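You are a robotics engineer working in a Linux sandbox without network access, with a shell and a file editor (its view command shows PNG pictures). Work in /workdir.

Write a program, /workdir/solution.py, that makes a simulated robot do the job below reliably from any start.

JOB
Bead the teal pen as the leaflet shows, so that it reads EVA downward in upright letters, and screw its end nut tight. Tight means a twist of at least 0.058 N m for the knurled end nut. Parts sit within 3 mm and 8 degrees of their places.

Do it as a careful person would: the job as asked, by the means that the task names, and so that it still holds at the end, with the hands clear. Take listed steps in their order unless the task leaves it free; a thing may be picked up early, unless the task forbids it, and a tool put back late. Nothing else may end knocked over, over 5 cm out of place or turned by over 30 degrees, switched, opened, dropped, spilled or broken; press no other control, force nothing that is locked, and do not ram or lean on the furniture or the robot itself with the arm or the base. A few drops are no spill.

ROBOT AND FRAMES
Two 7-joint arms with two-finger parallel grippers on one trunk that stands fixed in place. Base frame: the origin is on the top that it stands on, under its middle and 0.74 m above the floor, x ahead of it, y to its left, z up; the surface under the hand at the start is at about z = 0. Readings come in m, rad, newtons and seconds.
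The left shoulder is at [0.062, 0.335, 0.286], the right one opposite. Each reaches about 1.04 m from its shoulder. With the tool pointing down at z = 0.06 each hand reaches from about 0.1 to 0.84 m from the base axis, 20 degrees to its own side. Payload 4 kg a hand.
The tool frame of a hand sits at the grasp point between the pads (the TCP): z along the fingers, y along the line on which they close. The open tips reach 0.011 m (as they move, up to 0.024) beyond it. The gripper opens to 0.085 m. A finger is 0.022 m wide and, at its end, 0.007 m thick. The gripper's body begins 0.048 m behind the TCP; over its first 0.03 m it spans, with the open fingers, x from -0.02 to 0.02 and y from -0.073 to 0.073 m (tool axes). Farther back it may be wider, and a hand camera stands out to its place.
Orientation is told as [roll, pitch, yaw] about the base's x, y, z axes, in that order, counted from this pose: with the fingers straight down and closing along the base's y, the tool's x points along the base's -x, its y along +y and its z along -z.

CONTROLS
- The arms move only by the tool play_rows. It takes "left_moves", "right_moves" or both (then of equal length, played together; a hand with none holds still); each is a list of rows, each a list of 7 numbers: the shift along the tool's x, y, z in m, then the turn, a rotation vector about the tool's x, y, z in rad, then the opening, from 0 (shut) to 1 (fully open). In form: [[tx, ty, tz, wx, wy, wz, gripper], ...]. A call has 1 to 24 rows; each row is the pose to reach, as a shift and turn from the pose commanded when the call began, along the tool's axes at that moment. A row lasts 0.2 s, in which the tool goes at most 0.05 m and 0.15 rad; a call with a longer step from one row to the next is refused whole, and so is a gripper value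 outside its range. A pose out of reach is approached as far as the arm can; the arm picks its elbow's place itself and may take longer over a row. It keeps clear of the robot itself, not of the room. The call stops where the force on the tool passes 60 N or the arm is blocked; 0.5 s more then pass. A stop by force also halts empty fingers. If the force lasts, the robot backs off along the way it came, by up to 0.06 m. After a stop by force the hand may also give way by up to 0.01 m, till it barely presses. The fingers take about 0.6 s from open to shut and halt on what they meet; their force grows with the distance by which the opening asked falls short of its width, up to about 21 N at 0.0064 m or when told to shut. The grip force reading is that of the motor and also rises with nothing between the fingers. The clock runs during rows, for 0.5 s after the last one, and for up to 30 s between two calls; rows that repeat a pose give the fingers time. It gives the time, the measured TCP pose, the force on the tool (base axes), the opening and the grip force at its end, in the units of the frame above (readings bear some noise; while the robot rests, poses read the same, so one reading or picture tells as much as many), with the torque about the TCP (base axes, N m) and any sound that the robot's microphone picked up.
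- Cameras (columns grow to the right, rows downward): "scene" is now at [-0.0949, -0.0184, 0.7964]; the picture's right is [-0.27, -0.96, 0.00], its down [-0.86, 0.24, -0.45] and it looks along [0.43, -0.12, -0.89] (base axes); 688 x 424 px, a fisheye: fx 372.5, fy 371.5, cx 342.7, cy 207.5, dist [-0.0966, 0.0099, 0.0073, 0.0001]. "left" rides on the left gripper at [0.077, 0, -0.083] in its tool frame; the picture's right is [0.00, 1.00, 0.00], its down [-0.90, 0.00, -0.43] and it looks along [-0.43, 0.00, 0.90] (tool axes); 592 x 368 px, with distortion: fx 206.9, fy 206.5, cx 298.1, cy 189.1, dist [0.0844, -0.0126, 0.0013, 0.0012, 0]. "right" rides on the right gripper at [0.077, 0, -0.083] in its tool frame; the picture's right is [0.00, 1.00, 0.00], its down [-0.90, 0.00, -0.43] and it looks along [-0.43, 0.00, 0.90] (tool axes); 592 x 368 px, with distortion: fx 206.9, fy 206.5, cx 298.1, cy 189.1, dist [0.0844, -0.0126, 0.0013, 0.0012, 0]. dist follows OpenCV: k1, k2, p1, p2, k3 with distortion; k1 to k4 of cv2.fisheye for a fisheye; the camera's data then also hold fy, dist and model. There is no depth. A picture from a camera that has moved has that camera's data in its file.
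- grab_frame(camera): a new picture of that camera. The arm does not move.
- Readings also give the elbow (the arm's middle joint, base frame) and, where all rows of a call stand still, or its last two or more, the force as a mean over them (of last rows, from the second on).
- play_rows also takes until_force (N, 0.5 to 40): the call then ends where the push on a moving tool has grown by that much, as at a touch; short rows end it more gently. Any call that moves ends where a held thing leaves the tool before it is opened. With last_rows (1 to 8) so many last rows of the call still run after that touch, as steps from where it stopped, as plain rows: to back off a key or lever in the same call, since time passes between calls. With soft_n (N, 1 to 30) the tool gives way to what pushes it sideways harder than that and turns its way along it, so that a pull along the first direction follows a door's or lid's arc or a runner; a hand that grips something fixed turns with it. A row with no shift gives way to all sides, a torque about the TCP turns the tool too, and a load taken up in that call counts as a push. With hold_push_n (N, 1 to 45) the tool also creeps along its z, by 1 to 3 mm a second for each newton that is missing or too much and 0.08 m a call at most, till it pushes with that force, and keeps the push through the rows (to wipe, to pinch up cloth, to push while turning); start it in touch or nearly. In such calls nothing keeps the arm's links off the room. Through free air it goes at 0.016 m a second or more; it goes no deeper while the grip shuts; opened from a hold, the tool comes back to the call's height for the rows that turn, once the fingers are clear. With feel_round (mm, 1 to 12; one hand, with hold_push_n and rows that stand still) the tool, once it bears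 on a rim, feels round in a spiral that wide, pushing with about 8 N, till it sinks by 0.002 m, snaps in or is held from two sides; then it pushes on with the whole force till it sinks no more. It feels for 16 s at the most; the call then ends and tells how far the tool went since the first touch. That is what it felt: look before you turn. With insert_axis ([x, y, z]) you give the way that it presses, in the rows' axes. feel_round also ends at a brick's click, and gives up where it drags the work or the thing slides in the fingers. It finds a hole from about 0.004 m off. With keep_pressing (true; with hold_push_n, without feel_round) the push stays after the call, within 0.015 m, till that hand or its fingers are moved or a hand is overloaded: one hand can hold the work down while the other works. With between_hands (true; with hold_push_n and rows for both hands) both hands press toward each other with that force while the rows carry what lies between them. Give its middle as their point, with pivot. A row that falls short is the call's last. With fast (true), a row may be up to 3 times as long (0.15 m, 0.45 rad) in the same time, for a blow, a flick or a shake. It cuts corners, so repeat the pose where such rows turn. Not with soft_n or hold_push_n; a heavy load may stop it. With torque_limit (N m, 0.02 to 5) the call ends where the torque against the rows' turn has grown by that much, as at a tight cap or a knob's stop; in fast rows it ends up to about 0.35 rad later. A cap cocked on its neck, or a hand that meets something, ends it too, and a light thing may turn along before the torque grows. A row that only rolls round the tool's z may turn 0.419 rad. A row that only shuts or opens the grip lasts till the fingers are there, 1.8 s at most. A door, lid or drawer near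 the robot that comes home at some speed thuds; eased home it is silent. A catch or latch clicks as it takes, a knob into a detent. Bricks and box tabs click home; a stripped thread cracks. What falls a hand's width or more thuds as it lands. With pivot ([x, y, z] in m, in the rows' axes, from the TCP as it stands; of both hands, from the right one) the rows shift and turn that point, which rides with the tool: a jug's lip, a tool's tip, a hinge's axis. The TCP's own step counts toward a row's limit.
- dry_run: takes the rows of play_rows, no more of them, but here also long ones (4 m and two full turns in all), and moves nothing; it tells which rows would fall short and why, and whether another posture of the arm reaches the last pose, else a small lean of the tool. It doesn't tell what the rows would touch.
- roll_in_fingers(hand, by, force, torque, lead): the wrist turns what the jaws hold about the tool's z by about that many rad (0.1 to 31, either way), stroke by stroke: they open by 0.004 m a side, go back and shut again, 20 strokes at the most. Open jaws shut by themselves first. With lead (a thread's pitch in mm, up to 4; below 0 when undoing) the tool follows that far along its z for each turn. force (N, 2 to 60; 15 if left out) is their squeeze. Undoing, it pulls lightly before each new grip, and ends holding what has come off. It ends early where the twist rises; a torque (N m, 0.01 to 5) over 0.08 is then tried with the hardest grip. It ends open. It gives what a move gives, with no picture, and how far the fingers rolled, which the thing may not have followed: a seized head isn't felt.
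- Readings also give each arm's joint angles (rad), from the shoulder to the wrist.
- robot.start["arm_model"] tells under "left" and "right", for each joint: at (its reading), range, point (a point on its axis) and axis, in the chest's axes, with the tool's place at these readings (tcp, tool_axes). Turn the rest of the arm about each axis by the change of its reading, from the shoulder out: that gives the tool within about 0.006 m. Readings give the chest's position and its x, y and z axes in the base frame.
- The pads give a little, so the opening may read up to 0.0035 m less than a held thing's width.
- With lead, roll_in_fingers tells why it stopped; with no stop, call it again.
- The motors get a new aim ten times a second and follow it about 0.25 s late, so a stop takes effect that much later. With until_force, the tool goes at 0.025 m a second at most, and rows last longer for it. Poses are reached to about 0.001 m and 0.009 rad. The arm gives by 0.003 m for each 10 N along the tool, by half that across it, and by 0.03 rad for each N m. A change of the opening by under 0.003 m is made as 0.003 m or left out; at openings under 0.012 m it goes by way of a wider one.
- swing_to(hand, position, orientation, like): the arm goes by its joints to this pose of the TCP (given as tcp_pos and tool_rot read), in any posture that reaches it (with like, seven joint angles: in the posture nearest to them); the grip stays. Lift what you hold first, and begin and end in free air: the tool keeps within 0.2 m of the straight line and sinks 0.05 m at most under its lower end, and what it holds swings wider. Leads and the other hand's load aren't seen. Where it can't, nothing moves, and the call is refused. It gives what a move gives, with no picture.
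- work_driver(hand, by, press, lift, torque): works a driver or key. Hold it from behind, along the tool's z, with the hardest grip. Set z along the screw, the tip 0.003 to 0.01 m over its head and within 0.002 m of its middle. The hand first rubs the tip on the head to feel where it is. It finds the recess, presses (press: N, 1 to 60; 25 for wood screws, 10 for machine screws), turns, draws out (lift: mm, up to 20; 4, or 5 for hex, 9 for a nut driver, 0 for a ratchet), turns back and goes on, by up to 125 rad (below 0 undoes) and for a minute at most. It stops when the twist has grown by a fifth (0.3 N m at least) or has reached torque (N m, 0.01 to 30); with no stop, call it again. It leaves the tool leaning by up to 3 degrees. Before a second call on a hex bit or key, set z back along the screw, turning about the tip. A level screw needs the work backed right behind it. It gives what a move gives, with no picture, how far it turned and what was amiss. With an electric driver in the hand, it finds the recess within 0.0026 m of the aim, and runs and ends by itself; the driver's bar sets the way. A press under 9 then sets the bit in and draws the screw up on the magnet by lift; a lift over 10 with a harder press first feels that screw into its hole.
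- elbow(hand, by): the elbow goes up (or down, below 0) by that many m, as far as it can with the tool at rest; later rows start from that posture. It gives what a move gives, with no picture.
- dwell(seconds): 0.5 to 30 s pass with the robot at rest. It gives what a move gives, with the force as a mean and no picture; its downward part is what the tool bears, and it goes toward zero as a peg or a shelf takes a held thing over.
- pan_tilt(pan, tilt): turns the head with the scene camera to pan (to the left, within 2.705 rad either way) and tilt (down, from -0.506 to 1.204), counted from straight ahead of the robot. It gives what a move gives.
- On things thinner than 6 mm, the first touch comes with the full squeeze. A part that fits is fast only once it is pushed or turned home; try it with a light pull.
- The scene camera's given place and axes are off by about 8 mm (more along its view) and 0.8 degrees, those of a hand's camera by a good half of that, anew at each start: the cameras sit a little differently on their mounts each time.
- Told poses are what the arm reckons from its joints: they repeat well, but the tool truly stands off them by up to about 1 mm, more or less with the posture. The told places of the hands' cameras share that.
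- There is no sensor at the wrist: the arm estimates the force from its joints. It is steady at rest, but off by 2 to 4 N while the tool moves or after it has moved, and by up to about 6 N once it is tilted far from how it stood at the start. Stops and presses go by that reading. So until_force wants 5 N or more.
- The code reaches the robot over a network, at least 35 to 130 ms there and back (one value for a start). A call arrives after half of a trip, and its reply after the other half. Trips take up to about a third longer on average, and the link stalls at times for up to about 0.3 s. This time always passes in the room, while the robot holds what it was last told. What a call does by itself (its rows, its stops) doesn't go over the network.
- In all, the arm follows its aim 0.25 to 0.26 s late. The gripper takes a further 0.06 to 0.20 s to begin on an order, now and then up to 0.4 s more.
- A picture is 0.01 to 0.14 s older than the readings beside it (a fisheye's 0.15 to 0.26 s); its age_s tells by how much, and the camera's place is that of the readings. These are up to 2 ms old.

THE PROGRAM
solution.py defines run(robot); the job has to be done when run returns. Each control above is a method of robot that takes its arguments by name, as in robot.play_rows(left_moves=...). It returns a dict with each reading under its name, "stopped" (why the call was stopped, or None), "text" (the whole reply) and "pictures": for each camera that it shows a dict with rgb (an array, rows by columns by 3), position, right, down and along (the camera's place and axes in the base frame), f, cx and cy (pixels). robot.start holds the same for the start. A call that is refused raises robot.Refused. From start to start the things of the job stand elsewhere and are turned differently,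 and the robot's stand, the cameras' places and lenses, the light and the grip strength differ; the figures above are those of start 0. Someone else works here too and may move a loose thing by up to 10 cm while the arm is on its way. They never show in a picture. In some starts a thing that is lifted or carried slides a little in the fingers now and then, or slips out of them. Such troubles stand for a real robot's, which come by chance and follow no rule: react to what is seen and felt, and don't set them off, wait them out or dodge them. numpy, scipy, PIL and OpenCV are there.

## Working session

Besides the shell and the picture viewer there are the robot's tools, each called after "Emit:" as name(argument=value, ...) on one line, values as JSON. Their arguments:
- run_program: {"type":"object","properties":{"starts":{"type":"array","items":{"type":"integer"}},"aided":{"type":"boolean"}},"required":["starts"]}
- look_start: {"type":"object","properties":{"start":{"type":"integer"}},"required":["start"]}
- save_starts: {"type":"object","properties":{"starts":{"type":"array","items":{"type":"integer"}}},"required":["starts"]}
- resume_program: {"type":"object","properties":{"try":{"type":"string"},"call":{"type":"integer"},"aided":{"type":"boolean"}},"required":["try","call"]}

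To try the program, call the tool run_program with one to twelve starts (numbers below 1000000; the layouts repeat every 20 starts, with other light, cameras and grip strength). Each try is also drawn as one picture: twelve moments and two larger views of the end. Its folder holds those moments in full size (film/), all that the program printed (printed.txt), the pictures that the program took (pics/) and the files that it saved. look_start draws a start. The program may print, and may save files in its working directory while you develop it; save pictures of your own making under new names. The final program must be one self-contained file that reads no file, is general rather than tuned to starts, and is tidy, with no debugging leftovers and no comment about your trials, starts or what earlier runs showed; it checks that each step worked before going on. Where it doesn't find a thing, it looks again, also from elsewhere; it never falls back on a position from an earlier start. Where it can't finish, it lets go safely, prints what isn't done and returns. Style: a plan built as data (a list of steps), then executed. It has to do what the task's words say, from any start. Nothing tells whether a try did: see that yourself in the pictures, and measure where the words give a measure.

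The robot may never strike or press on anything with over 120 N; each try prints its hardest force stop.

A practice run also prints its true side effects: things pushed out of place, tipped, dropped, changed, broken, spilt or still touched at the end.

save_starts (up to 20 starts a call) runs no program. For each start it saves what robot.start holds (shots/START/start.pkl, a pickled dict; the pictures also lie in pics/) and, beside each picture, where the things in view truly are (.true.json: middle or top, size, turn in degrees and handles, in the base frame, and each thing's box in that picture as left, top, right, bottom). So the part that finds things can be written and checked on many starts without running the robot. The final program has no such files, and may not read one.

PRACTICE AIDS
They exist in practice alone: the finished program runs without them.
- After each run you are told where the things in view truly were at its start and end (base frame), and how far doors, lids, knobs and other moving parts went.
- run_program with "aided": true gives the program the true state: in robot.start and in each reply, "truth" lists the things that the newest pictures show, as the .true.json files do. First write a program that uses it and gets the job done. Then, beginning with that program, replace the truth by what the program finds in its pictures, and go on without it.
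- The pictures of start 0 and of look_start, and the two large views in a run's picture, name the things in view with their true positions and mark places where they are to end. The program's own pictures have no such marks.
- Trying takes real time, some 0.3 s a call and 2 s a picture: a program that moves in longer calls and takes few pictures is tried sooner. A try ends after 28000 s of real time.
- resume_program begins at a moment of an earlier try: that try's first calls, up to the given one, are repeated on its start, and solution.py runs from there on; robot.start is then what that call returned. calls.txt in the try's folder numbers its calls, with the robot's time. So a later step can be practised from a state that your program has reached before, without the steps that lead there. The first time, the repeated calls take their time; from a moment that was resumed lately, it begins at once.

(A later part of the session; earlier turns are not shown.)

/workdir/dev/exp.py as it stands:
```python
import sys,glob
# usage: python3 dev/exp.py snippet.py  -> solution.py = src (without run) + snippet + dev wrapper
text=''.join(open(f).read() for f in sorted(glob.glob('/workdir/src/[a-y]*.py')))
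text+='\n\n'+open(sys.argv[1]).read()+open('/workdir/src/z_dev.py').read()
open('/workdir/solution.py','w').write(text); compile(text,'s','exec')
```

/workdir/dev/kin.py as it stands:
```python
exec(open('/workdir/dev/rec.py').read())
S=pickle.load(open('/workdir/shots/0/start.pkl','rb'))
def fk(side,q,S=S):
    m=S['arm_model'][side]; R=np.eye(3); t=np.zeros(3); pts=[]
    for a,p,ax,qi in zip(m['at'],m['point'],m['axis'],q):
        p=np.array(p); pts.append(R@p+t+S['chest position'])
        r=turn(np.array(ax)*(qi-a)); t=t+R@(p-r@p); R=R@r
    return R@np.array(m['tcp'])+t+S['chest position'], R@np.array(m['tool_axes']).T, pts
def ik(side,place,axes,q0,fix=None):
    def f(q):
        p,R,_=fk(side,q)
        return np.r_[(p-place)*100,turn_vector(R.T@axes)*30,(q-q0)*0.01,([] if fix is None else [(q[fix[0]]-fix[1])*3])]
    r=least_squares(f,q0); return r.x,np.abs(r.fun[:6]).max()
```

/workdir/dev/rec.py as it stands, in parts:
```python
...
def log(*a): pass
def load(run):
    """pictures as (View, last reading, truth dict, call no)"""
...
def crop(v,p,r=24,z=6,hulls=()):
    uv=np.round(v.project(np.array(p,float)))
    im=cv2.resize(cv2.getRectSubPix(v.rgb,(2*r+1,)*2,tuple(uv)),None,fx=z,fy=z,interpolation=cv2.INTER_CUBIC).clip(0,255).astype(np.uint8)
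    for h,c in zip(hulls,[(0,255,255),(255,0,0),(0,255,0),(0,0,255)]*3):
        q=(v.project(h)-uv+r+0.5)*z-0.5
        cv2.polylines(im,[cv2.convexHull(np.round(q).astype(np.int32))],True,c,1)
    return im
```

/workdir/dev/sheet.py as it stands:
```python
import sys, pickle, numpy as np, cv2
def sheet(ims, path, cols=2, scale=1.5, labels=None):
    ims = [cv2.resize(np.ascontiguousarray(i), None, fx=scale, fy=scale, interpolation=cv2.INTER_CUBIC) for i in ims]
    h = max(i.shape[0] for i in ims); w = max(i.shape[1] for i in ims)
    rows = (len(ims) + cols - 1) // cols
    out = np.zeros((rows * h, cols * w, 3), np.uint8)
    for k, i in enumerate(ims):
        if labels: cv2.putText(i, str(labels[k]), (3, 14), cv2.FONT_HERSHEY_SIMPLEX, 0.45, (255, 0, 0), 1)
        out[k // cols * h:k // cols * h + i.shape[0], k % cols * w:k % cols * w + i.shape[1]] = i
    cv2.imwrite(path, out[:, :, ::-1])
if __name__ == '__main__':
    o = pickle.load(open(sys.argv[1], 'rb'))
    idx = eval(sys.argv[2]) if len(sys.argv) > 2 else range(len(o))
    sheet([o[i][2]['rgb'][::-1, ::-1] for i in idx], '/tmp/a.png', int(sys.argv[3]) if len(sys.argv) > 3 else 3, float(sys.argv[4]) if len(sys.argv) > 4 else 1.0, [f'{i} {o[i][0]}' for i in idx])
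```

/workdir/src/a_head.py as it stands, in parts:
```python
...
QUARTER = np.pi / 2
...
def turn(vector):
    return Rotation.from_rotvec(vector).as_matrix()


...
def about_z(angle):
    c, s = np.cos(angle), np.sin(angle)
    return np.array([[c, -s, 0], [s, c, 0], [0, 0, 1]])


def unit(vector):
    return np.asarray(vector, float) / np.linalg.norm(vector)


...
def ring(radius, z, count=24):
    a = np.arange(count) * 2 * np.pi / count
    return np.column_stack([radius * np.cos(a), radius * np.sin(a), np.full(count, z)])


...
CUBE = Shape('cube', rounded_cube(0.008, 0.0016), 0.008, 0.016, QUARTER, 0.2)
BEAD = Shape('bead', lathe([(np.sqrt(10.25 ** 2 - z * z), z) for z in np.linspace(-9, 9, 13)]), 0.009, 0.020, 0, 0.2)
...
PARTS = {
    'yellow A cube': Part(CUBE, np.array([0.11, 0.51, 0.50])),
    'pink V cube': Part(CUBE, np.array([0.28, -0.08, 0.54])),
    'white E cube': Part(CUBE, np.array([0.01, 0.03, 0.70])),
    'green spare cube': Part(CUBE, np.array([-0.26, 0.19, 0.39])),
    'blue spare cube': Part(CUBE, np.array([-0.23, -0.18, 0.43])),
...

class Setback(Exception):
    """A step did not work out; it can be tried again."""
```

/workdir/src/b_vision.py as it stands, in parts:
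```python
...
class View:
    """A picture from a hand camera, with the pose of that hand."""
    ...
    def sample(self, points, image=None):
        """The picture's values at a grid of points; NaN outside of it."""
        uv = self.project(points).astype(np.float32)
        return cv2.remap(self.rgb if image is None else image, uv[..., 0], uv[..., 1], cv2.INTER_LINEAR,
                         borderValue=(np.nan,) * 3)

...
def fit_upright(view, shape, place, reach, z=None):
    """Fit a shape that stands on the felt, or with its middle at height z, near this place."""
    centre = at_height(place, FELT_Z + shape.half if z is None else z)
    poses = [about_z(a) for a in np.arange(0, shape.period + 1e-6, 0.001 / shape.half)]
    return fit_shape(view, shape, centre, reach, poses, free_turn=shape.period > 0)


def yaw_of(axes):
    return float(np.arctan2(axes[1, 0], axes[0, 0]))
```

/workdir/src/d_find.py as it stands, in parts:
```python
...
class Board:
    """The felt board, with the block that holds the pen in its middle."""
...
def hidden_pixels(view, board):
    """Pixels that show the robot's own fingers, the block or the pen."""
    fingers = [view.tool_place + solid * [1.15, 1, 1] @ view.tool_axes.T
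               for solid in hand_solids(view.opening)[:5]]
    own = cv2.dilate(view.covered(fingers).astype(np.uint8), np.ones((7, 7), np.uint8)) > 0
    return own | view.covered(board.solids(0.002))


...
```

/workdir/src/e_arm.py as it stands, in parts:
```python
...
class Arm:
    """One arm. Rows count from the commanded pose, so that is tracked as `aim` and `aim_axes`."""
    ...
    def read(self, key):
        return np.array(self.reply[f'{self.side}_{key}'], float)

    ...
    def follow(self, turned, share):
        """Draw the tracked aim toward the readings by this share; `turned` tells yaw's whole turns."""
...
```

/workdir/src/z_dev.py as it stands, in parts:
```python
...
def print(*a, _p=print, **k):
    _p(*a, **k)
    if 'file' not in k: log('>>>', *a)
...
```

```bash
cd /workdir; cat > /tmp/a.py <<'E'
exec(open('/workdir/dev/rec.py').read())
import re
for s in (61,64,66,75,77):
    P,rec=load(f'018_start{s}')
    L=open(f'/workdir/runs/018_start{s}/log.txt').read()
    p0=int(re.search(r'p(\d+) t\d+ roll',L).group(1))
    print(s,re.findall(r'roll .*(?:None|asked for) ([\d.]+)',L),re.findall(r'heard[^,]*',L), ' '.join(re.findall(r'snug ([-\d.e]+)',L)[:15]))
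    g=lambda T,k:T[k]['yaw'] if k in T else np.nan
    for k in ('knurled','teal','white','yellow'): print('  ',k[:4],' '.join(f"{g(P[p][2],k):.0f}" for p in range(p0,min(p0+19,len(P)))))
    print('   Tz',' '.join(f"{P[p][1]['right_wrist_torque'][2]:.2f}" for p in range(p0,min(p0+19,len(P)))))
E
python3 /tmp/a.py
```

```text
61 ['12.01', '12.01', '8.57'] [] 0.02 0.02 0.02 0.04 0.05 0.01 -0.06 0.03 0.01 -0.04 -0.07 0.03 0.02 0.03 -0.02
   knur 20 54 87 -67 -69 -70 -72 -73 -75 -76 -78 -78 -79 -79 -79 -79 -79 -79 -79
   teal -89 -88 -88 -87 -87 -87 -87 -87 -87 -87 -87 -87 -87 -87 -87 -87 -87 -87 -87
   whit -88 -87 -87 -87 -87 -87 -87 -87 -88 -88 -88 -88 -88 -88 -88 -88 -88 -88 -88
   yell -88 -87 -87 -86 -86 -86 -87 -87 -87 -87 -87 -87 -87 -87 -87 -87 -87 -87 -87
   Tz 0.11 0.05 -0.07 0.00 0.12 0.21 0.09 0.13 0.13 0.01 -0.06 0.13 0.08 -0.20 -0.06 0.10 0.18 0.15 0.08
64 ['12.01', '12.01', '8.831'] [] 0 0.01 -0.01 0.01 0.01 -0.03 0 0.01 -0.03 -0.03 -0.01 -0.02 -0.02 0 -0.01
   knur -165 -126 -93 105 104 103 103 103 102 102 102 102 102 102 102 101 100 99 97
   teal -88 -86 -86 -85 -85 -85 -85 -85 -85 -85 -85 -85 -85 -85 -85 -85 -85 -85 -85
   whit 91 92 93 93 93 93 93 93 93 93 93 93 93 93 93 93 92 92 92
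   yell -177 -176 -175 -174 -174 -174 -174 -174 -174 -174 -174 -174 -174 -174 -174 -175 -175 -175 -175
   Tz 0.13 0.04 0.14 0.05 0.13 0.13 0.18 0.06 0.02 0.11 0.12 0.07 0.01 -0.02 0.09 0.09 0.09 0.21 0.07
66 ['12.01', '12.01', '8.639'] [] 0.03 0.03 0.03 0.04 0.03 0.03 0.04 0.04 0.01 0.02 0.05 0.02 0.04 0.02 0.02
   knur 99 138 176 -4 -4 -4 -4 -4 -5 -5 -6 -8 -9 -10 -12 -13 -15 -17 -18
   teal -91 -91 -91 -92 -92 -92 -92 -92 -92 -92 -92 -92 -92 -92 -92 -92 -92 -93 -94
   whit 179 178 178 177 177 177 177 177 177 177 176 176 176 176 176 175 175 175 173
   yell 177 177 177 177 177 177 177 177 177 176 176 176 176 176 176 176 176 175 174
   Tz 0.04 0.02 -0.05 0.11 0.04 0.06 0.04 -0.02 0.00 0.07 0.03 0.06 0.01 0.03 0.04 0.12 0.05 0.10 -0.03
75 ['12.01', '12.01', '9.058'] ["heard: thud']\nc46 p13 t86 close 0.7641 misfit 31 moved [7.47 -1.38] 1.653\nc46 p13 t86 >>> thread the A: the yellow A cube is no longer where it was seen\nc48 p13 t89 set down [0.4245 -0.0597 0] -0.85\nc60 p15 t104 on pen ye [1.46 1.31] [-8.34 0.18 3.01] 13.88 [-2.46 -1.28]\nc62 p16 t106 block 1.754 [0.4663 -0.3899]\nc62 p16 t106 stock ye0 pi0 wh0 gr0 bl0 pu0 en0 7\nc62 p16 t106 grasp yellow A cube [-2.13 0.00 0.00 0.03 1.00] [0.4228 -0.1025 0.02]\nc65 p17 t112 close 2.636 misfit 2.84 moved [-2.12 0.12] 3.793\nc68 p18 t115 close 2.62 misfit 7.256 moved [0.2366 -0.2496] 1.268\nc68 p18 t115 at [0.328 0.5971 0.0497]\nc69 p18 t117 shut 0.0161 [-0.50 0.10 -0.90]\nc74 p20 t125 block 1.744 [1.38 -0.72]\nc74 p20 t125 rod 2.109 [-0.80 1.00]\nc74 p20 t125 held 3.589 [-0 0.4775 -0.0571] 0.0161\nc77 p21 t128 held 3.566 [-0 0.4854 0.0561] 0.0161\nc77 p21 t128 hover [-0.11 -0.09 -0.87]\nc78 p21 t129 sunk 0.3678 True [-0.70 0.70 0.00]\nc82 p22 t132 held 3.548 [-0 0.4554 -0.0778] 0.0161\nc82 p22 t132 hover [-0.3419 -0.2882 -0.6282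]\nc83 p22 t134 sunk 10.23 False [-0.70 -0.30 0.10]\nc84 p22 t138 seat 0.2718 False [-1.10 0.20 0.80]\nc90 p24 t143 on pen ye [2.19 2.11] [-0.09 -0.99 2.00] 1.694 [1.35 0.65]\nc92 p25 t145 block 1.824 [0.3513 -0.6027]\nc92 p25 t145 stock pi0 wh0 gr0 bl0 pu0 en0 6\nc92 p25 t145 grasp pink V cube [-0.6222 0.2 0 0.034 0] [0.3434 -0.0024 0.02]\nc95 p26 t149 close 2.297 misfit 1.529 moved [10.79 2.46] 1.942\nc95 p26 t149 >>> thread the V: the pink V cube is no longer where it was seen\nc102 p28 t156 on pen pi [2.08 1.92] [0.15 -1.02 -15.84] 25.05 [-0.87 0.37]\nc104 p29 t157 block 1.807 [0.1337 -0.4582]\nc104 p29 t157 stock pi0 wh0 gr0 bl0 pu0 en0 6\nc104 p29 t157 grasp pink V cube [-2.16 0.00 0.00 0.03 1.00] [0.4426 0.0133 0.02]\nc107 p30 t164 close 2.288 misfit 0.8553 moved [-1.49 -0.38] 3.058\nc110 p31 t166 close 2.267 misfit 2.746 moved [0.0718 -0.5006] 0.8994\nc110 p31 t166 at [-0.36 0.90 -0.24]\nc111 p31 t168 shut 0.0161 [-0.80 -0.50 0.10]\nc116 p33 t176 block 1.668 [0.83 -1.01]\nc116 p33 t176 rod 2.146 [-1.20 1.00]\nc116 p33 t176 held 3.325 [0 0.5389 -0.5591] 0.0161\nc119 p34 t179 held 3.308 [-0 0.5057 -0.5473] 0.0161\nc119 p34 t179 hover [-0.2966 -0.2979 -0.3291]\nc120 p34 t180 sunk 0.1291 True [-0.80 -0.30 0.30]\nc124 p35 t183 held 3.261 [-0 0.5581 -0.5329] 0.0161\nc124 p35 t183 hover [-0.33 -1.03 -0.04]\nc127 p36 t186 held 3.297 [-0 0.4455 -0.5373] 0.0161\nc127 p36 t186 hover [-0.3482 -0.0515 -0.1553]\nc128 p36 t188 sunk 10.16 False [-1.40 0.30 0.90]\nc129 p36 t190 seat 0.3447 False [-0.70 -0.60 2.40]\nc135 p38 t196 on pen pi [2.10 2.03] [0.59 -2.50 0.77] 1.057 [0.98 2.04]\nc137 p39 t197 block 1.703 [0.81 -0.86]\nc137 p39 t197 stock wh1 gr0 bl0 pu0 en0 5\nc137 p39 t197 grasp white E cube [-0.66 0.00 0.00 0.03 1.00] [0.4384 0.1557 0.02]\nc140 p40 t201 close 2.224 misfit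 0.07785 moved [-0.05 -1.76] 2.523\nc143 p41 t204 close 2.08 misfit 1.639 moved [-0.0827 0.4741] 0.4531\nc143 p41 t204 at [0.63 1.21 -0.23]\nc144 p41 t206 shut 0.0161 [-0.40 0.60 -1.10]\nc149 p43 t212 block 1.635 [1.03 -1.11]\nc149 p43 t212 rod 1.973 [-2.00 -0.80]\nc149 p43 t212 held 3.339 [0 0.4075 0.5548] 0.0161\nc152 p44 t214 held 3.272 [-0.00 0.46 2.25] 0.0161\nc152 p44 t214 hover [0.12 -0.21 -2.06]\nc153 p44 t216 sunk 12.26 False [-0.90 1.00 0.20]\nc154 p44 t218 seat 0.04185 False [-0.70 0.70 3.60]\nc160 p46 t224 on pen wh [1.96 1.84] [-1.12 0.31 1.58] 0.6343 [0.84 0.09]\nc162 p47 t225 block 1.617 [0.3994 -0.4291]\nc162 p47 t225 stock gr0 bl0 pu0 en0 4\nc162 p47 t225 grasp purple bead [-0.52 0.00 0.00 0.04 1.00] [0.294 0.2178 0.021]\nc165 p48 t229 close 2.105 misfit 0.01007 moved [0.81 -0.06] 0\nc168 p49 t232 close 2.204 misfit 0.3944 moved [0.6736 0.1444] 0\nc168 p49 t232 at [-1.00 1.37 0.27]\nc169 p49 t234 shut 0.0206 [-1.20 -0.30 -0.60]\nc174 p51 t241 block 1.622 [0.85 -0.87]\nc174 p51 t241 rod 1.929 [-3.60 -0.00]\nc174 p51 t241 held 3.48 [0.00 0.63 -0.80] 0.0196\nc175 p51 t242    ! ['heard: thud'"] 0.02 0 0.01 0 -0.03 -0.02 -0.05 -0.03 -0.01 -0.04 -0.05 -0.05 0.03 -0.01 0.02
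   knur -26 7 39 -117 -118 -118 -118 -119 -119 -119 -119 -119 -119 -120 -120 -120 -121 -123 -124
   teal -92 -91 -91 -91 -91 -91 -91 -91 -91 -91 -91 -91 -91 -91 -92 -92 -92 -92 -92
   whit 88 89 89 88 88 88 88 88 87 87 87 87 87 87 87 87 87 86 86
   yell -2 -1 -1 -2 -2 -2 -2 -2 -2 -2 -2 -2 -2 -2 -2 -2 -2 -2 -3
   Tz -0.13 -0.05 -0.12 -0.09 0.01 0.03 0.02 -0.01 -0.03 -0.08 -0.05 -0.08 -0.08 -0.10 -0.12 -0.14 -0.21 -0.24 -0.16
77 ['12.01', '12.01', '8.639'] [] 0.01 0.05 -0.03 0.03 0.13
   knur -118 -85 -52 149 148 146 145 143 141 141 141 141 141 141
   teal -90 -89 -88 -88 -87 -87 -88 -88 -88 -88 -88 -88 -88 -88
   whit -3 -2 -1 -1 -1 -1 -1 -2 -2 -2 -2 -2 -2 -2
   yell 89 89 90 91 91 91 91 90 90 90 90 90 90 90
   Tz 0.07 0.05 -0.03 0.18 0.14 0.08 0.14 0.16 0.12 0.24 0.24 0.24 0.11 0.19
```

```bash
cd /workdir; grep -h -B1 -A0 -E "fell short" runs/018_start7[58]/log.txt | cut -c1-200; grep -E "out of reach" runs/018*/log.txt | cut -c1-220; grep -h -E " grasp " runs/018_start78/log.txt | tail -4;  head -5 runs/018_start64/calls.txt;  head -5 runs/018_start75/calls.txt; cat > /tmp/a.py <<'E'
exec(open('/workdir/dev/rec.py').read())
import re
for s in (64,75):
    start,rec=pickle.load(open(f'/workdir/runs/018_start{s}/rec.pkl','rb'))
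    for k,kw,r in rec[:7]: print(s,k,kw.get('hand') or list(kw)[0], r.get('time'), r.get('left_joint angles'), r.get('right_joint angles'))
E
python3 /tmp/a.py
```

```text
c30 p7 t61    ! ['right hand out of reach, approached as far as the arm can: row 6 (row 6: joint 4, 6 at its end (1 is at the sh']
c30 p7 t61 >>> thread the A: the right arm fell short of a pose
--
c32 p7 t63    ! ['right hand out of reach, approached as far as the arm can: row 1 (row 1: joint 4, 6 at its end (1 is at the sh']
c32 p7 t63 >>> clearing the hands: the right arm fell short of a pose
--
c212 p61 t285    ! ['right hand out of reach, approached as far as the arm can: row 5 (row 5: joint 4 at its end (1 is at the shoul']
c212 p61 t285 >>> thread the focal bead: the right arm fell short of a pose
--
c223 p64 t301    ! ['right hand out of reach, approached as far as the arm can: row 5 (row 5: joint 4 at its end (1 is at the shoul']
c223 p64 t301 >>> thread the focal bead: the right arm fell short of a pose
--
c234 p67 t313    ! ['right hand out of reach, approached as far as the arm can: row 5 (row 5: joint 4 at its end (1 is at the shoul']
c234 p67 t313 >>> thread the focal bead: the right arm fell short of a pose
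--
c245 p70 t325    ! ['right hand out of reach, approached as far as the arm can: row 5 (row 5: joint 4 at its end (1 is at the shoul']
c245 p70 t325 >>> thread the focal bead: the right arm fell short of a pose
runs/018_start75/log.txt:c30 p7 t61    ! ['right hand out of reach, approached as far as the arm can: row 6 (row 6: joint 4, 6 at its end (1 is at the sh']
runs/018_start75/log.txt:c32 p7 t63    ! ['right hand out of reach, approached as far as the arm can: row 1 (row 1: joint 4, 6 at its end (1 is at the sh']
runs/018_start78/log.txt:c212 p61 t285    ! ['right hand out of reach, approached as far as the arm can: row 5 (row 5: joint 4 at its end (1 is at the shoul']
runs/018_start78/log.txt:c223 p64 t301    ! ['right hand out of reach, approached as far as the arm can: row 5 (row 5: joint 4 at its end (1 is at the shoul']
runs/018_start78/log.txt:c234 p67 t313    ! ['right hand out of reach, approached as far as the arm can: row 5 (row 5: joint 4 at its end (1 is at the shoul']
runs/018_start78/log.txt:c245 p70 t325    ! ['right hand out of reach, approached as far as the arm can: row 5 (row 5: joint 4 at its end (1 is at the shoul']
c210 p61 t281 grasp purple bead [-0.52 0.00 0.00 0.04 1.00] [0.2326 -0.2508 0.021]
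c221 p64 t295 grasp purple bead [-0.52 0.00 0.00 0.04 1.00] [0.2327 -0.2505 0.021]
c232 p67 t309 grasp purple bead [-0.52 0.00 0.00 0.04 1.00] [0.2325 -0.2503 0.021]
c243 p70 t320 grasp purple bead [-0.52 0.00 0.00 0.04 1.00] [0.2326 -0.2501 0.021]
1 4.7 s play_rows
2 7.0 s play_rows
3 8.6 s play_rows
4 9.4 s play_rows
5 24.3 s swing_to
1 2.9 s play_rows
2 5.0 s play_rows
3 6.6 s play_rows
4 7.4 s play_rows
5 22.2 s swing_to
64 play_rows left_moves 4.7 [-1.674, 0.688, -1.918, 1.641, 0.649, 1.735, 2.93] [-0.665, 0.531, -1.267, 1.538, 0.508, 1.449, 2.517]
64 play_rows right_moves 7.0 [-1.674, 0.688, -1.918, 1.641, 0.649, 1.733, 2.93] [-0.663, 0.531, -1.267, 1.538, 0.508, 1.449, 2.517]
64 play_rows left_moves 8.6 [-1.676, 0.689, -1.918, 1.641, 0.651, 1.735, 2.932] [-0.663, 0.531, -1.267, 1.538, 0.508, 1.449, 2.517]
64 play_rows left_moves 9.4 [-1.676, 0.689, -1.918, 1.641, 0.651, 1.735, 2.932] [-0.663, 0.531, -1.267, 1.538, 0.508, 1.449, 2.517]
64 swing_to left 24.3 [-1.464, 0.941, -0.747, 1.354, 2.667, -2.053, -0.951] [-0.663, 0.531, -1.267, 1.538, 0.508, 1.449, 2.517]
64 play_rows right_moves 25.4 [-1.464, 0.941, -0.747, 1.354, 2.667, -2.053, -0.951] [-0.656, 0.49, -1.288, 1.396, 0.471, 1.592, 2.559]
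64 swing_to right 28.6 [-1.464, 0.941, -0.747, 1.354, 2.667, -2.053, -0.949] [0.274, 0.185, -0.469, 1.504, 0.087, 1.473, 2.402]
75 play_rows left_moves 2.9 [-1.669, 0.696, -1.923, 1.639, 0.656, 1.74, 2.92] [0.396, 0.396, -0.283, 1.229, 0.108, 1.532, 2.48]
75 play_rows right_moves 5.0 [-1.67, 0.696, -1.925, 1.639, 0.656, 1.74, 2.92] [0.396, 0.396, -0.283, 1.229, 0.108, 1.532, 2.48]
75 play_rows left_moves 6.6 [-1.676, 0.698, -1.929, 1.641, 0.656, 1.74, 2.922] [0.396, 0.396, -0.283, 1.229, 0.108, 1.532, 2.48]
75 play_rows left_moves 7.4 [-1.674, 0.698, -1.927, 1.641, 0.656, 1.74, 2.922] [0.396, 0.396, -0.283, 1.229, 0.108, 1.532, 2.48]
75 swing_to left 22.2 [-1.461, 0.939, -0.738, 1.356, 2.665, -2.053, -0.944] [0.396, 0.396, -0.284, 1.229, 0.108, 1.532, 2.48]
75 play_rows right_moves 23.0 [-1.461, 0.939, -0.738, 1.356, 2.663, -2.053, -0.944] [0.396, 0.394, -0.284, 1.21, 0.108, 1.552, 2.48]
75 swing_to right 24.6 [-1.461, 0.939, -0.738, 1.356, 2.663, -2.053, -0.944] [0.279, 0.182, -0.457, 1.506, 0.084, 1.47, 2.405]
```

```bash
cd /workdir; for s in 68 72; do echo == $s; grep -E " (grasp|shut|held|hover|sunk|seat|set down|on pen) |>>>|!" runs/018_start$s/log.txt | sed -n '/grasp purple/,$p' | cut -c1-120 | awk '!/hover/' | head -34; done
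```

```text
== 68
c214 p59 t303 grasp purple bead [-0.52 0.00 0.00 0.04 1.00] [0.2192 0.1841 0.021]
c221 p61 t312 shut 0.0199 [1.70 -3.50 1.20]
c226 p63 t321 held 3.774 [0 0.2137 -0.4572] 0.0199
c229 p64 t323 held 3.909 [-0.00 0.09 -1.61] 0.0191
c229 p64 t323 >>> thread the focal bead: the purple bead slid in the fingers
c231 p64 t325 set down [0.3742 -0.0706 0] -0.05
c232 p64 t327    ! ['heard: thud', 'stopped in row 7 (right hand): the held thing left the tool; the commanded pose is n
c232 p64 t327 >>> clearing the hands: the right arm was stopped: the held thing left the tool
c236 p66 t332 on pen pu [1.28 1.16] [-1.53 1.07 -7.09] 31 [0 0]
c238 p67 t334 grasp purple bead [-0.52 0.00 0.00 0.04 1.00] [0.3862 -0.0798 0.021]
c245 p69 t343 shut 0.0191 [-0.4 -0.5 -0.2]
c250 p71 t349 held 2.12 [-0.00 -0.48 -1.54] 0.0191
c250 p71 t349 >>> thread the focal bead: the purple bead slid in the fingers
c252 p71 t351 set down [0.2934 0.1491 0] -0.05
c264 p73 t368 on pen pu [1.37 1.21] [-1.91 0.87 -6.89] 31 [0 0]
c266 p74 t369 grasp purple bead [-0.52 0.00 0.00 0.04 1.00] [0.2949 0.1464 0.021]
c273 p76 t379 shut 0.0195 [1.00 -0.90 0.50]
c278 p78 t386 held 2.035 [-0 -0.3388 0.1769] 0.0195
c281 p79 t389 held 2.386 [-0 -0.3513 0.1156] 0.0195
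c284 p80 t391 held 2.349 [0 -0.3392 0.0857] 0.0195
c285 p80 t393 sunk 1.043 True [0.60 -0.50 1.60]
c289 p81 t396 held 2.282 [-0 -0.2209 -0.0856] 0.0195
c290 p81 t398 sunk 1.228 True [-0.60 -1.70 1.00]
c294 p82 t401 held 2.342 [-0 -0.3657 0.0719] 0.0195
c295 p82 t403 sunk 0.9306 True [-0.20 -1.30 0.20]
c299 p83 t406 held 2.373 [0 -0.3625 0.0214] 0.0195
c300 p83 t408 sunk 0.966 True [-0.10 -0.90 1.00]
c304 p84 t411 held 2.319 [0 -0.1011 0.0301] 0.0195
c305 p84 t413 sunk 0.8461 True [0.20 0.90 -1.00]
c309 p85 t416 held 2.308 [0 -0.3867 0.1456] 0.0195
c310 p85 t418 sunk 1.025 True [-0.30 -0.80 0.80]
c314 p86 t422 held 2.266 [-0 -0.3814 0.2171] 0.0195
c315 p86 t424 sunk 0.9182 True [1.20 -1.30 0.30]
c321 p88 t428 held 2.129 [0 -0.3693 0.1245] 0.0195
== 72
c124 p36 t186 grasp purple bead [-0.52 0.00 0.00 0.04 1.00] [0.2661 0.1081 0.021]
c131 p38 t194 shut 0.0192 [1.50 -1.70 1.20]
c136 p40 t201 >>> thread the focal bead: the purple bead slipped out of the fingers
c138 p40 t203 set down [0.3431 0.1492 0] -0.05
c150 p42 t217 on pen pu [1.80 1.65] [1.02 -0.21 -17.93] 30.94 [0 0]
c152 p43 t218 grasp purple bead [-0.52 0.00 0.00 0.04 1.00] [0.3303 0.1574 0.021]
c159 p45 t226 shut 0.0199 [0.30 -1.20 1.10]
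c164 p47 t233 held 2.107 [-0.00 0.36 -0.80] 0.0199
c167 p48 t235 held 2.116 [-0.00 0.38 -0.81] 0.0199
c170 p49 t237 held 2.108 [-0.00 0.54 -0.84] 0.0199
c173 p50 t240 held 2.09 [-0.00 0.37 -1.00] 0.0199
c174 p50 t241 sunk 0.4056 True [1.10 -1.00 1.70]
c178 p51 t244 held 2.158 [-0.00 0.50 -1.15] 0.0197
c178 p51 t244 >>> thread the focal bead: the purple bead slid in the fingers
c180 p51 t246 set down [0.4255 -0.0699 0] -0.05
c192 p53 t262 on pen pu [1.82 1.72] [0.18 0.32 -16.98] 31 [0 0]
c194 p54 t263 grasp purple bead [-0.52 0.00 0.00 0.04 1.00] [0.4224 -0.0722 0.021]
c201 p56 t271 shut 0.0197 [-0.50 -1.00 1.80]
c206 p58 t276 held 2.078 [0 0.323 0.1456] 0.0197
c209 p59 t279 held 2.266 [0.00 0.11 -1.31] 0.0192
c209 p59 t279 >>> thread the focal bead: the purple bead slid in the fingers
c211 p59 t281 set down [0.3055 -0.0713 0] -0.05
c223 p61 t296 on pen pu [1.82 1.69] [4.86 0.54 -17.69] 31 [0 0]
c225 p62 t298 grasp purple bead [-0.52 0.00 0.00 0.04 1.00] [0.3011 -0.0701 0.021]
c232 p64 t306 shut 0.0199 [-0.10 -1.50 0.00]
c237 p66 t311 held 2.084 [0 0.2642 0.5437] 0.0199
c240 p67 t314 held 2.124 [-0.00 1.51 1.63] 0.0199
c243 p68 t316 held 2.149 [-0 0.2943 0.5188] 0.0199
c246 p69 t318 held 2.182 [-0.00 0.15 0.86] 0.0199
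c249 p70 t320 held 2.126 [0.00 1.95 2.21] 0.0199
c250 p70 t322 sunk 2.951 True [-0.90 -0.60 2.20]
c254 p71 t325 held 2.097 [-0.00 0.14 1.05] 0.0199
c255 p71 t327 sunk 1.398 True [0.30 -0.60 1.60]
c259 p72 t329 held 2.215 [-0 0.2777 0.608] 0.0199
```

```bash
cd /workdir; cat > /tmp/a.py <<'E'
exec(open('/workdir/dev/rec.py').read())
import re
ims=[];lab=[]
for s in (64,68,72,75,77,78):
    P,rec=load(f'018_start{s}')
    for l in open(f'/workdir/runs/018_start{s}/log.txt'):
        m=re.match(r'c\d+ p(\d+) t\d+ >>> .*: the (\w+) .*(slid|slipped)',l)
        if m:
            p=int(m.group(1))
            for q in (p-1,p):
                v,last,T,c=P[q]; t=T.get(m.group(2))
                ims.append(crop(v,v.tool_place+0.018*v.tool_axes[:,2],34,3)); lab.append(f'{s} p{q} w{v.opening*1000:.1f}')
                if t: print(s,q,m.group(2),((t['centre']-v.tool_place)@v.tool_axes*1000).round(1),t.get('tilt'),t['yaw'],v.opening)
sheet(ims,'/tmp/s.png',8,1,lab)
E
python3 /tmp/a.py
```

```text
64 25 white [-1.   0.9 19.7] 0 90.0 0.0159
64 26 white [-0.5  0.5 19.6] 0 90.0 0.0159
68 26 pink [-3.1  0.3 17.4] 89 90.0 0.016
68 27 pink [-2.5  1.2 15.9] 90 90.0 0.0156
68 63 purple [-2.7  1.4 17.4] 0 0.0 0.0199
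68 64 purple [-2.9  1.4 16.1] 0 -22.0 0.0191
68 70 purple [-3.   1.2 15.3] 108 122.0 0.0191
68 71 purple [-3.5  1.  15.6] 107 120.0 0.0191
68 114 purple [-3.4  0.6 15.5] 102 147.0 0.0195
68 115 purple [-3.7  1.4 15.6] 102 147.0 0.0195
72 39 purple [  2.7   1.  -24.6] 2 113.0 0.0149
72 40 purple [  1.7  -0.1 -24.7] 2 113.0 0.0149
72 50 purple [ 1.2  0.9 15.5] 86 85.0 0.0199
72 51 purple [ 1.8 -0.1 15.2] 86 85.0 0.0197
72 58 purple [ 1.9  0.9 15.8] 84 110.0 0.0197
72 59 purple [ 2.1  0.6 14. ] 83 113.0 0.0192
75 57 purple [-1.3  0.  17.3] 179 -155.0 0.0196
75 58 purple [-1.1  0.5 17.5] 179 -155.0 0.0196
77 34 purple [-0.2  1.1 16.4] 1 -115.0 0.0195
77 35 purple [-0.   1.3 16.2] 1 -115.0 0.0195
```

View /tmp/s.png

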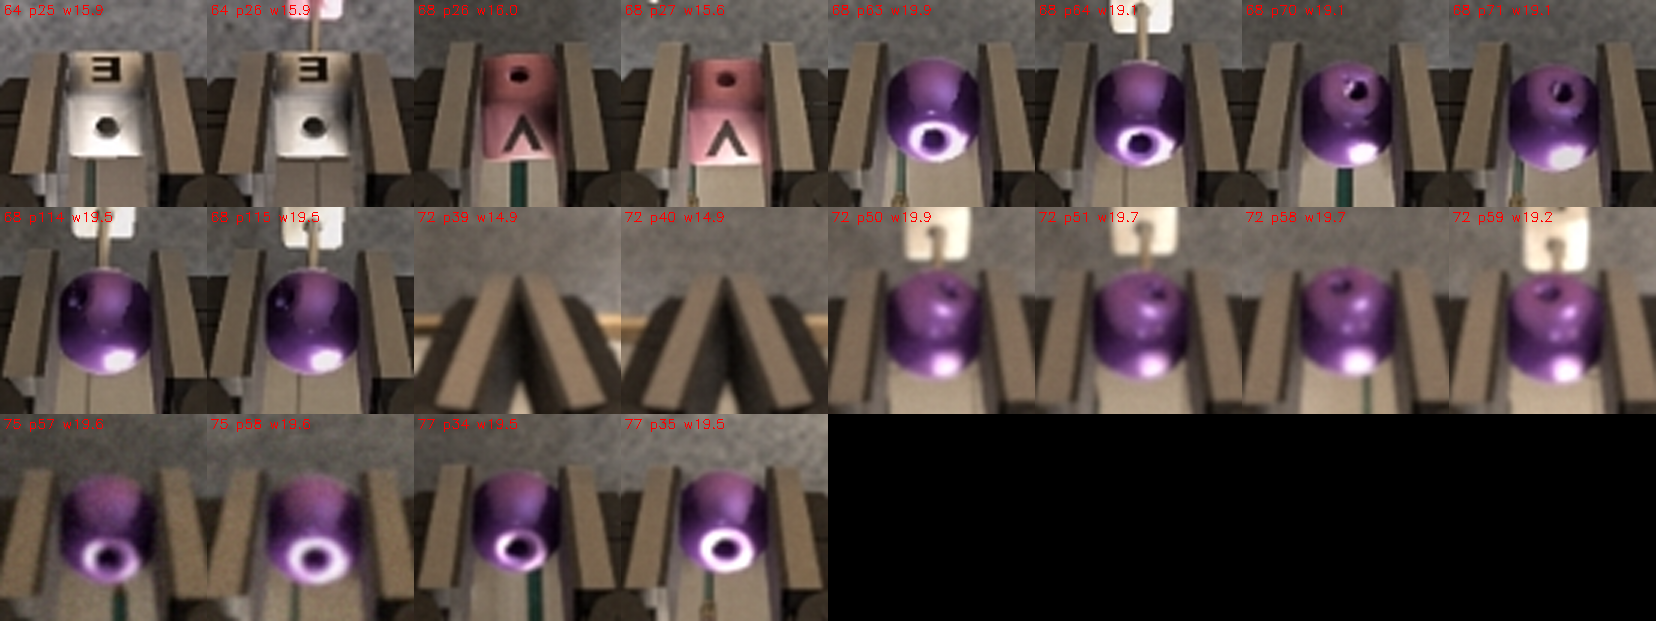

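```bash
cd /workdir; sed -n 1,14p runs/018_start75/log.txt | cut -c1-150; cat > /tmp/a.py <<'E'
exec(open('/workdir/dev/kin.py').read())
p,R,pts=fk('right',S['right_joint angles']); print(np.array(pts).round(3), ((np.array(pts)-p)@R).round(3))
for q4 in (2.53,2.45,2.4,0.3):
    p,R,pts=fk('right',[0,0.5,0,q4,0,1,0]); print(q4,np.linalg.norm(pts[5]-pts[1]),np.linalg.norm(pts[5]-[0.062,-0.335,0.286]))
start,rec=pickle.load(open('/workdir/runs/018_start75/rec.pkl','rb'))
for i in range(21,33):
    k,kw,r=rec[i]
    if k=='play_rows': print(i+1,np.array(r['right_tcp_pos']),np.array(r['right_tool_rot']),np.array(r['right_joint angles']),np.array(r['right_elbow']))
E
python3 /tmp/a.py; cat > /tmp/e1.py <<'E'
def run(robot):
    R=Arm(robot,'right'); R.follow(0,1); R.opening=0.021
    r=robot.dry_run(right_moves=[[0,0,-0.1,0,0,0,0.3],[0.3,0.3,0,0,0,0,0.3],[0.5,0,0,0,0,3,0.3]]); print({k:v for k,v in r.items() if k not in('pictures','truth')})
    r=robot.dry_run(right_moves=[[0,0,-0.1,0,0,0,0.3]]); print({k:v for k,v in r.items() if k not in('pictures','truth')})
    def nut():
        T=robot.grab_frame(camera='left')['truth']
        return [(t['name'][:4],t['yaw']) for t in T if t['name'][:4] in ('knur','teal')]
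    print(nut())
    for by,tq in ((12,0.03),(3,0.058),(3,0.075),(3,0.09),(3,0.11)):
        r=robot.roll_in_fingers(hand='right',by=by,force=15,torque=tq,lead=0.7)
        print(tq,r['stopped'],r.get('fingers rolled'),r['time'],nut(),[x[:150] for x in r['text'].split('\n') if not x.startswith(('left','right','chest','head','time','stopped','fingers'))])
E
python3 dev/exp.py /tmp/e1.py
```

```text
c2 p-1 t3 >>> get the arms ready: it found no way there; nothing moved
c19 p4 t40 mount [1.81 1.05 -1.87 -7.54 -2.34 -5.59] scatter 0.2178 [('ye', 5), ('pi', 5), ('wh', 4), ('gr', 4), ('bl', 4), ('pu', 4), ('en', 4)]
c19 p4 t40 stock ye1 pi0 wh0 gr0 bl0 pu0 en0 7
c21 p5 t47 block 1.802 [0.2908 -0.1413]
c21 p5 t47 stock ye9 pi0 wh1 gr0 bl0 pu0 en1 7
c21 p5 t47 grasp yellow A cube [-1.80 -0.20 0.00 0.04 0.00] [0.3574 0.1378 0.02]
c24 p6 t53 close 2.515 misfit 0.9021 moved [-0.14 -1.62] 1.647
c27 p7 t56 close 2.559 misfit 1.619 moved [0.2888 -0.2428] 0.6888
c27 p7 t56 at [-0.49 1.42 -0.25]
c28 p7 t58 shut 0.0161 [-1.70 0.80 0.80]
c29 p7 t59 set down [0.3638 0.2602 0] -1.65
c30 p7 t61    ! ['right hand out of reach, approached as far as the arm can: row 6 (row 6: joint 4, 6 at its end (1 is at the sh']
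c30 p7 t61 >>> thread the A: the right arm fell short of a pose
c31 p7 t62 set down [0.3638 0.2602 0] -1.65
[[ 0.06 -0.33  0.16]
 [ 0.06 -0.34  0.29]
 [ 0.11 -0.37  0.49]
 [ 0.17 -0.4   0.69]
 [ 0.33 -0.27  0.67]
 [ 0.41 -0.2   0.65]
 [ 0.41 -0.2   0.49]] [[ 0.35 -0.13  0.19]
 [ 0.36 -0.14  0.06]
 [ 0.3  -0.17 -0.14]
 [ 0.24 -0.19 -0.34]
 [ 0.08 -0.06 -0.32]
 [-0.   -0.   -0.31]
 [-0.    0.   -0.14]]
2.53 0.24354744067737283 0.241411243259983
2.45 0.2686069281785503 0.2664694951915263
2.4 0.28432168098936045 0.28218466869244574
0.3 0.7271609067936659 0.7257410933914366
22 [0.36 0.14 0.08] [-0.  -0.2 -1.8] [ 1.03  0.95 -0.01  1.13  0.07  1.26  0.28] [ 0.24 -0.04  0.53]
24 [0.36 0.14 0.06] [-0.   -0.2  -1.82] [ 1.03  0.97 -0.    1.15  0.06  1.22  0.26] [ 0.24 -0.04  0.52]
25 [0.36 0.14 0.04] [-0.   -0.2  -1.82] [ 1.03  0.99 -0.    1.15  0.06  1.19  0.26] [ 0.25 -0.03  0.51]
27 [0.36 0.14 0.04] [-0.   -0.2  -1.82] [ 1.03  0.99 -0.    1.16  0.06  1.19  0.26] [ 0.25 -0.03  0.51]
28 [0.36 0.14 0.23] [-0.   -0.2  -1.82] [ 1.02  0.81 -0.02  0.91  0.07  1.61  0.28] [ 0.22 -0.07  0.58]
29 [0.36 0.23 0.23] [ 0.  -0.2 -1.7] [ 1.1   1.2  -0.01  0.07  0.09  2.05  0.36] [0.24 0.02 0.44]
30 [0.36 0.23 0.23] [ 0.  -0.2 -1.7] [ 1.1   1.2  -0.01  0.07  0.09  2.05  0.36] [0.24 0.02 0.44]
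31 [0.36 0.23 0.22] [ 0.  -0.2 -1.7] [ 1.1   1.2  -0.01  0.07  0.09  2.05  0.36] [0.24 0.02 0.44]
32 [0.36 0.14 0.22] [0. 0. 0.] [ 0.79  0.7  -0.4   1.19  0.26  1.29  1.97] [ 0.25 -0.14  0.61]
```

Emit:
resume_program(try="018_start61", call=172, aided=true)

```text
start 61: the program ran to its end; ended at 459 s after 13 calls; force stops 0; side effects: pen barrel is still touched; picture: runs/019_start61/film.png
truly, at the start (base frame, m): yellow letter cube middle [0.387, 0.105, 0.02], turned -149.0 degrees; pink letter cube middle [0.359, -0.136, 0.02], turned 61.0 degrees; white letter cube middle [0.285, -0.014, 0.02], turned -94.0 degrees; purple focal bead middle [0.256, 0.11, 0.021], turned 69.0 degrees; knurled end nut middle [0.213, 0.042, 0.02], turned -91.0 degrees; teal pen middle [0.315, -0.07, 0.094], turned -90.0 degrees; leaflet middle [0.583, -0.06, 0.133], turned -92.0 degrees; blue letter cube middle [0.365, -0.28, 0.02], turned -104.0 degrees; grey project board middle [0.315, -0.07, 0.027], turned -90.0 degrees; green letter cube middle [0.355, 0.06, 0.02], turned -82.0 degrees
truly, at the end (base frame, m): yellow letter cube middle [0.315, -0.071, 0.108], turned -85.0 degrees; pink letter cube middle [0.315, -0.071, 0.124], turned -85.0 degrees; white letter cube middle [0.315, -0.071, 0.14], turned -86.0 degrees; purple focal bead middle [0.316, -0.071, 0.157], turned 102.0 degrees; knurled end nut middle [0.316, -0.071, 0.173], turned -99.0 degrees; teal pen middle [0.316, -0.07, 0.094], turned -85.0 degrees; grey project board middle [0.315, -0.07, 0.027], turned -90.0 degrees; green letter cube middle [0.355, 0.06, 0.02], turned -82.0 degrees; blue letter cube middle [0.365, -0.28, 0.02], turned -104.0 degrees; leaflet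 middle [0.583, -0.06, 0.133], turned -92.0 degrees
{'stopped': None, 'text': 'every row is in reach', 'every row is in reach': ''}
{'stopped': None, 'text': 'every row is in reach', 'every row is in reach': ''}
[('knur', 87.0), ('teal', -88.0)]
0.03 the twist at the wrist rose to the torque asked for 8.255 409.6 [('knur', -30.0), ('teal', -87.0)] ['strokes: 5']
0.058 the twist at the wrist rose to the torque asked for 0.489 423.7 [('knur', -62.0), ('teal', -87.0)] ['strokes: 2']
0.075 the twist at the wrist rose to the torque asked for 0.035 435.3 [('knur', -78.0), ('teal', -87.0)] ['strokes: 2']
0.09 the twist at the wrist rose to the torque asked for 0.035 446.9 [('knur', -92.0), ('teal', -86.0)] ['strokes: 2']
0.11 the twist at the wrist rose to the torque asked for 0.035 458.4 [('knur', -99.0), ('teal', -85.0)] ['strokes: 2']
```

```bash
cd /workdir; cat > src/d_read.py <<'E'


# ------------------------------------------------- telling which way is up

def ink(strokes, u, v, width):
    """How dark these strokes (in mm) make the points u, v of a face."""
    points = np.stack([u, v], -1) * 1000
    gaps = []
    for start, end in np.reshape(strokes, (-1, 2, 2)):
        along = np.clip((points - start) @ (end - start) / (np.sum((end - start) ** 2) + 1e-9), 0, 1)
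        gaps.append(np.linalg.norm(points - start - along[..., None] * (end - start), axis=-1))
    return np.exp(-(np.min(gaps, 0) / width) ** 2)


def likeness(darkness, pattern, u, v):
    """Correlation of a face with a pattern, apart from smooth shading."""
    seen = np.isfinite(darkness)
    if seen.mean() < 0.7:
        return 0.0
    shading = np.column_stack([term[seen] for term in (u ** 0, u, v)])
    a, b = (x[seen] - shading @ np.linalg.lstsq(shading, x[seen], rcond=None)[0] for x in (darkness, pattern))
    return a @ b / (np.linalg.norm(a) * np.linalg.norm(b) + 1e-9)


def read_cube(view, fit, letter, hidden):
    """The fit, turned so that its z is the letter's up, and how well the faces match that."""
    u, v = np.meshgrid(*[np.linspace(-0.005, 0.005, 21)] * 2)
    darkness = np.where(hidden, np.nan, -np.log(view.rgb.max(2) + 10)).astype(np.float32)
    heading = yaw_of(fit.axes)
    poses = [leaning(heading + k * QUARTER, lean) for k, lean in
             [(0, 0), (0, np.pi), (0, QUARTER), (1, QUARTER), (2, QUARTER), (3, QUARTER)]]
    scores, weight = np.zeros(len(poses)), 0.0
    for normal in np.vstack([poses[0].T, -poses[0].T]):
        facing = normal @ unit(view.place - fit.centre)
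        if facing < 0.3:
            continue
        weight += facing
        for i, axes in enumerate(poses):
            holed = abs(axes[:, 2] @ normal) > 0.5
            up = axes[:, 1 if holed else 2]
            face = fit.centre + CUBE.half * normal + u[..., None] * np.cross(up, normal) + v[..., None] * up
            seen = view.sample(face, darkness)
            strokes, width = ((0, 0, 0, 0), 2.0) if holed else (LETTERS[letter], 1.1)
            scores[i] += facing * max(likeness(seen, ink(strokes, u + du, v + dv, width), u, v)
                                      for du, dv in product((-0.0005, 0, 0.0005), repeat=2))
    log('letter', scores / weight)  #D
    return fit._replace(axes=poses[scores.argmax()]), scores.max() / weight


def read_bead(view, fit, hidden):
    """The fit, turned so that its z runs through the hole, and how much that hole stands out."""
    brightness = np.where(hidden, np.nan, np.log(view.rgb.mean(2) + 10)).astype(np.float32)
    poses = np.array([leaning(heading, lean) for lean in np.radians(np.arange(0, 121, 4))
                      for heading in np.linspace(0, 2 * np.pi, int(90 * np.sin(lean)) + 1, endpoint=False)])
    poses = poses[poses[:, :, 2] @ unit(view.place - fit.centre) > 0.3]
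    probes = np.vstack([ring(0.0007, BEAD.half, 4), ring(0.0033, BEAD.half, 10)])
    values = view.sample(fit.centre + probes @ poses.transpose(0, 2, 1), brightness)
    contrast = np.nan_to_num(np.sort(values[:, 4:], 1)[:, 1:4].mean(1) - values[:, :4].mean(1))
    log('hole', contrast.max(), 'upright', contrast[poses[:, 2, 2] > 0.98].max(initial=0))  #D
    return fit._replace(axes=poses[contrast.argmax()]), contrast.max()
E
python3 - <<'E'
s=open('/workdir/src/a_head.py').read()
s=s.replace('''def unit(vector):''','''def leaning(heading, lean):
    """Axes whose z leans by this angle toward this heading."""
    return about_z(heading) @ turn([0, lean, 0])


def yaw_of(axes):
    return float(np.arctan2(-axes[0, 1], axes[1, 1]))


def lean_of(axes):
    return float(np.arccos(np.clip(axes[2, 2], -1, 1)))


def unit(vector):''')
s=s.replace('''

class Setback''','''
# The letters as strokes (x0, y0, x1, y1), in mm from the middle of a face.
LETTERS = {
    'A': [(-3.3, -4.2, 0, 4.0), (0, 4.0, 3.3, -4.2), (-2.2, -1.6, 2.2, -1.6)],
    'V': [(-3.1, 4.0, 0, -4.2), (0, -4.2, 3.1, 4.0)],
    'E': [(-1.9, -3.8, -1.9, 3.6), (-1.9, 3.6, 2.2, 3.6), (-1.9, 0, 2.0, 0), (-1.9, -3.8, 2.2, -3.8)],
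}


class Setback''')
open('/workdir/src/a_head.py','w').write(s)
s=open('/workdir/src/b_vision.py').read()
s=s[:s.index("\n\ndef yaw_of")]
open('/workdir/src/b_vision.py','w').write(s)
E
cat > dev/closes.py <<'E'
exec(open('/workdir/dev/rec.py').read())
import re
def closes(run):
    P,rec=load(run); out=[]; name=None
    for l in open(f'/workdir/runs/{run}/log.txt'):
        m=re.match(r'c\d+ p(\d+) t\d+ grasp (\w+ \w+( cube)?)',l)
        if m: name=m.group(2)
        m=re.match(r'c\d+ p(\d+) t\d+ close ([\d.]+)',l)
        if m and float(m.group(2))>1.3:
            v,last,T,c=P[int(m.group(1))]; key={'end':'knurled'}.get(name.split()[0],name.split()[0])
            if key in T and 'grey' in T:
                b=Board(T['grey']['centre'],0); out.append((run,int(m.group(1)),name,v.__dict__,T[key],T['grey']['centre']))
    return out
if __name__=='__main__':
    C=sum((closes(r.split('/')[-1]) for r in sorted(glob.glob('/workdir/runs/01[348]_*'))),[])
    for c in C: c[3]['rgb']=c[3]['rgb'].astype(np.uint8)
    pickle.dump(C,open('/tmp/closes.pkl','wb')); print(len(C))
E
python3 dev/closes.py; cat > /tmp/a.py <<'E'
exec(open('/workdir/dev/rec.py').read())
C=pickle.load(open('/tmp/closes.pkl','rb'))
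last=[]
def log(*a): last[:]=a
ims=[];lab=[];M=[]
for run,p,name,d,t,bc in C:
    v=View.__new__(View); v.__dict__.update(d); v.rgb=v.rgb.astype(np.float32)
    sh=PARTS[name].shape; fit=fit_upright(v,sh,t['centre'],0.004); hid=hidden_pixels(v,Board(bc,0))
    if sh is CUBE:
        f,s=read_cube(v,fit,name.split()[1],hid); sc=last[1]
        wrong=max(read_cube(v,fit,L,hid)[1] for L in 'AVE' if L!=name.split()[1])
        M.append((s,s-np.sort(sc)[-2],s-wrong))
        if t['tilt']>5 or lean_of(f.axes)>0.1 or M[-1][1]<0.08: print(run,p,name[:2],t['tilt'],sc,round(wrong,2))
    if sh is BEAD:
        f,s=read_bead(v,fit,hid)
        ims.append(crop(v,fit.centre,22,3,[fit.centre+ring(0.002,0.009)@f.axes.T])); lab.append(f"{t['tilt']}>{np.degrees(lean_of(f.axes)):.0f} {s:.2f}")
print(np.percentile(M,[0,5,50],axis=0))
sheet(ims,'/tmp/s.png',12,1,lab)
E
python3 /tmp/a.py
```

```text
186
018_start66 31 wh 0 [0. 0. 0. 0. 0. 0.] 0.0
018_start68 21 pi 90 [0.35 0.59 0.31 0.42 0.24 0.77] 0.74
018_start68 22 pi 90 [0.41 0.52 0.91 0.3  0.58 0.33] 0.89
018_start68 24 pi 90 [0.51 0.55 0.34 0.43 0.32 0.86] 0.83
018_start68 25 pi 90 [0.4  0.57 0.31 0.45 0.33 0.82] 0.79
018_start68 31 pi 90 [0.46 0.59 0.81 0.31 0.39 0.32] 0.78
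018_start68 32 pi 90 [0.44 0.56 0.89 0.32 0.49 0.38] 0.85
018_start68 47 wh 0 [0.93 0.86 0.31 0.4  0.26 0.37] 0.86
018_start72 29 wh 0 [0.9  0.83 0.34 0.51 0.31 0.52] 0.87
018_start75 26 pi 1 [0. 0. 0. 0. 0. 0.] 0.0
018_start75 40 wh 0 [0.9  0.83 0.39 0.47 0.3  0.47] 0.88
018_start78 35 pi 0 [0. 0. 0. 0. 0. 0.] 0.0
[[ 0.    0.   -0.  ]
 [ 0.46  0.08  0.  ]
 [ 0.93  0.18  0.03]]
```

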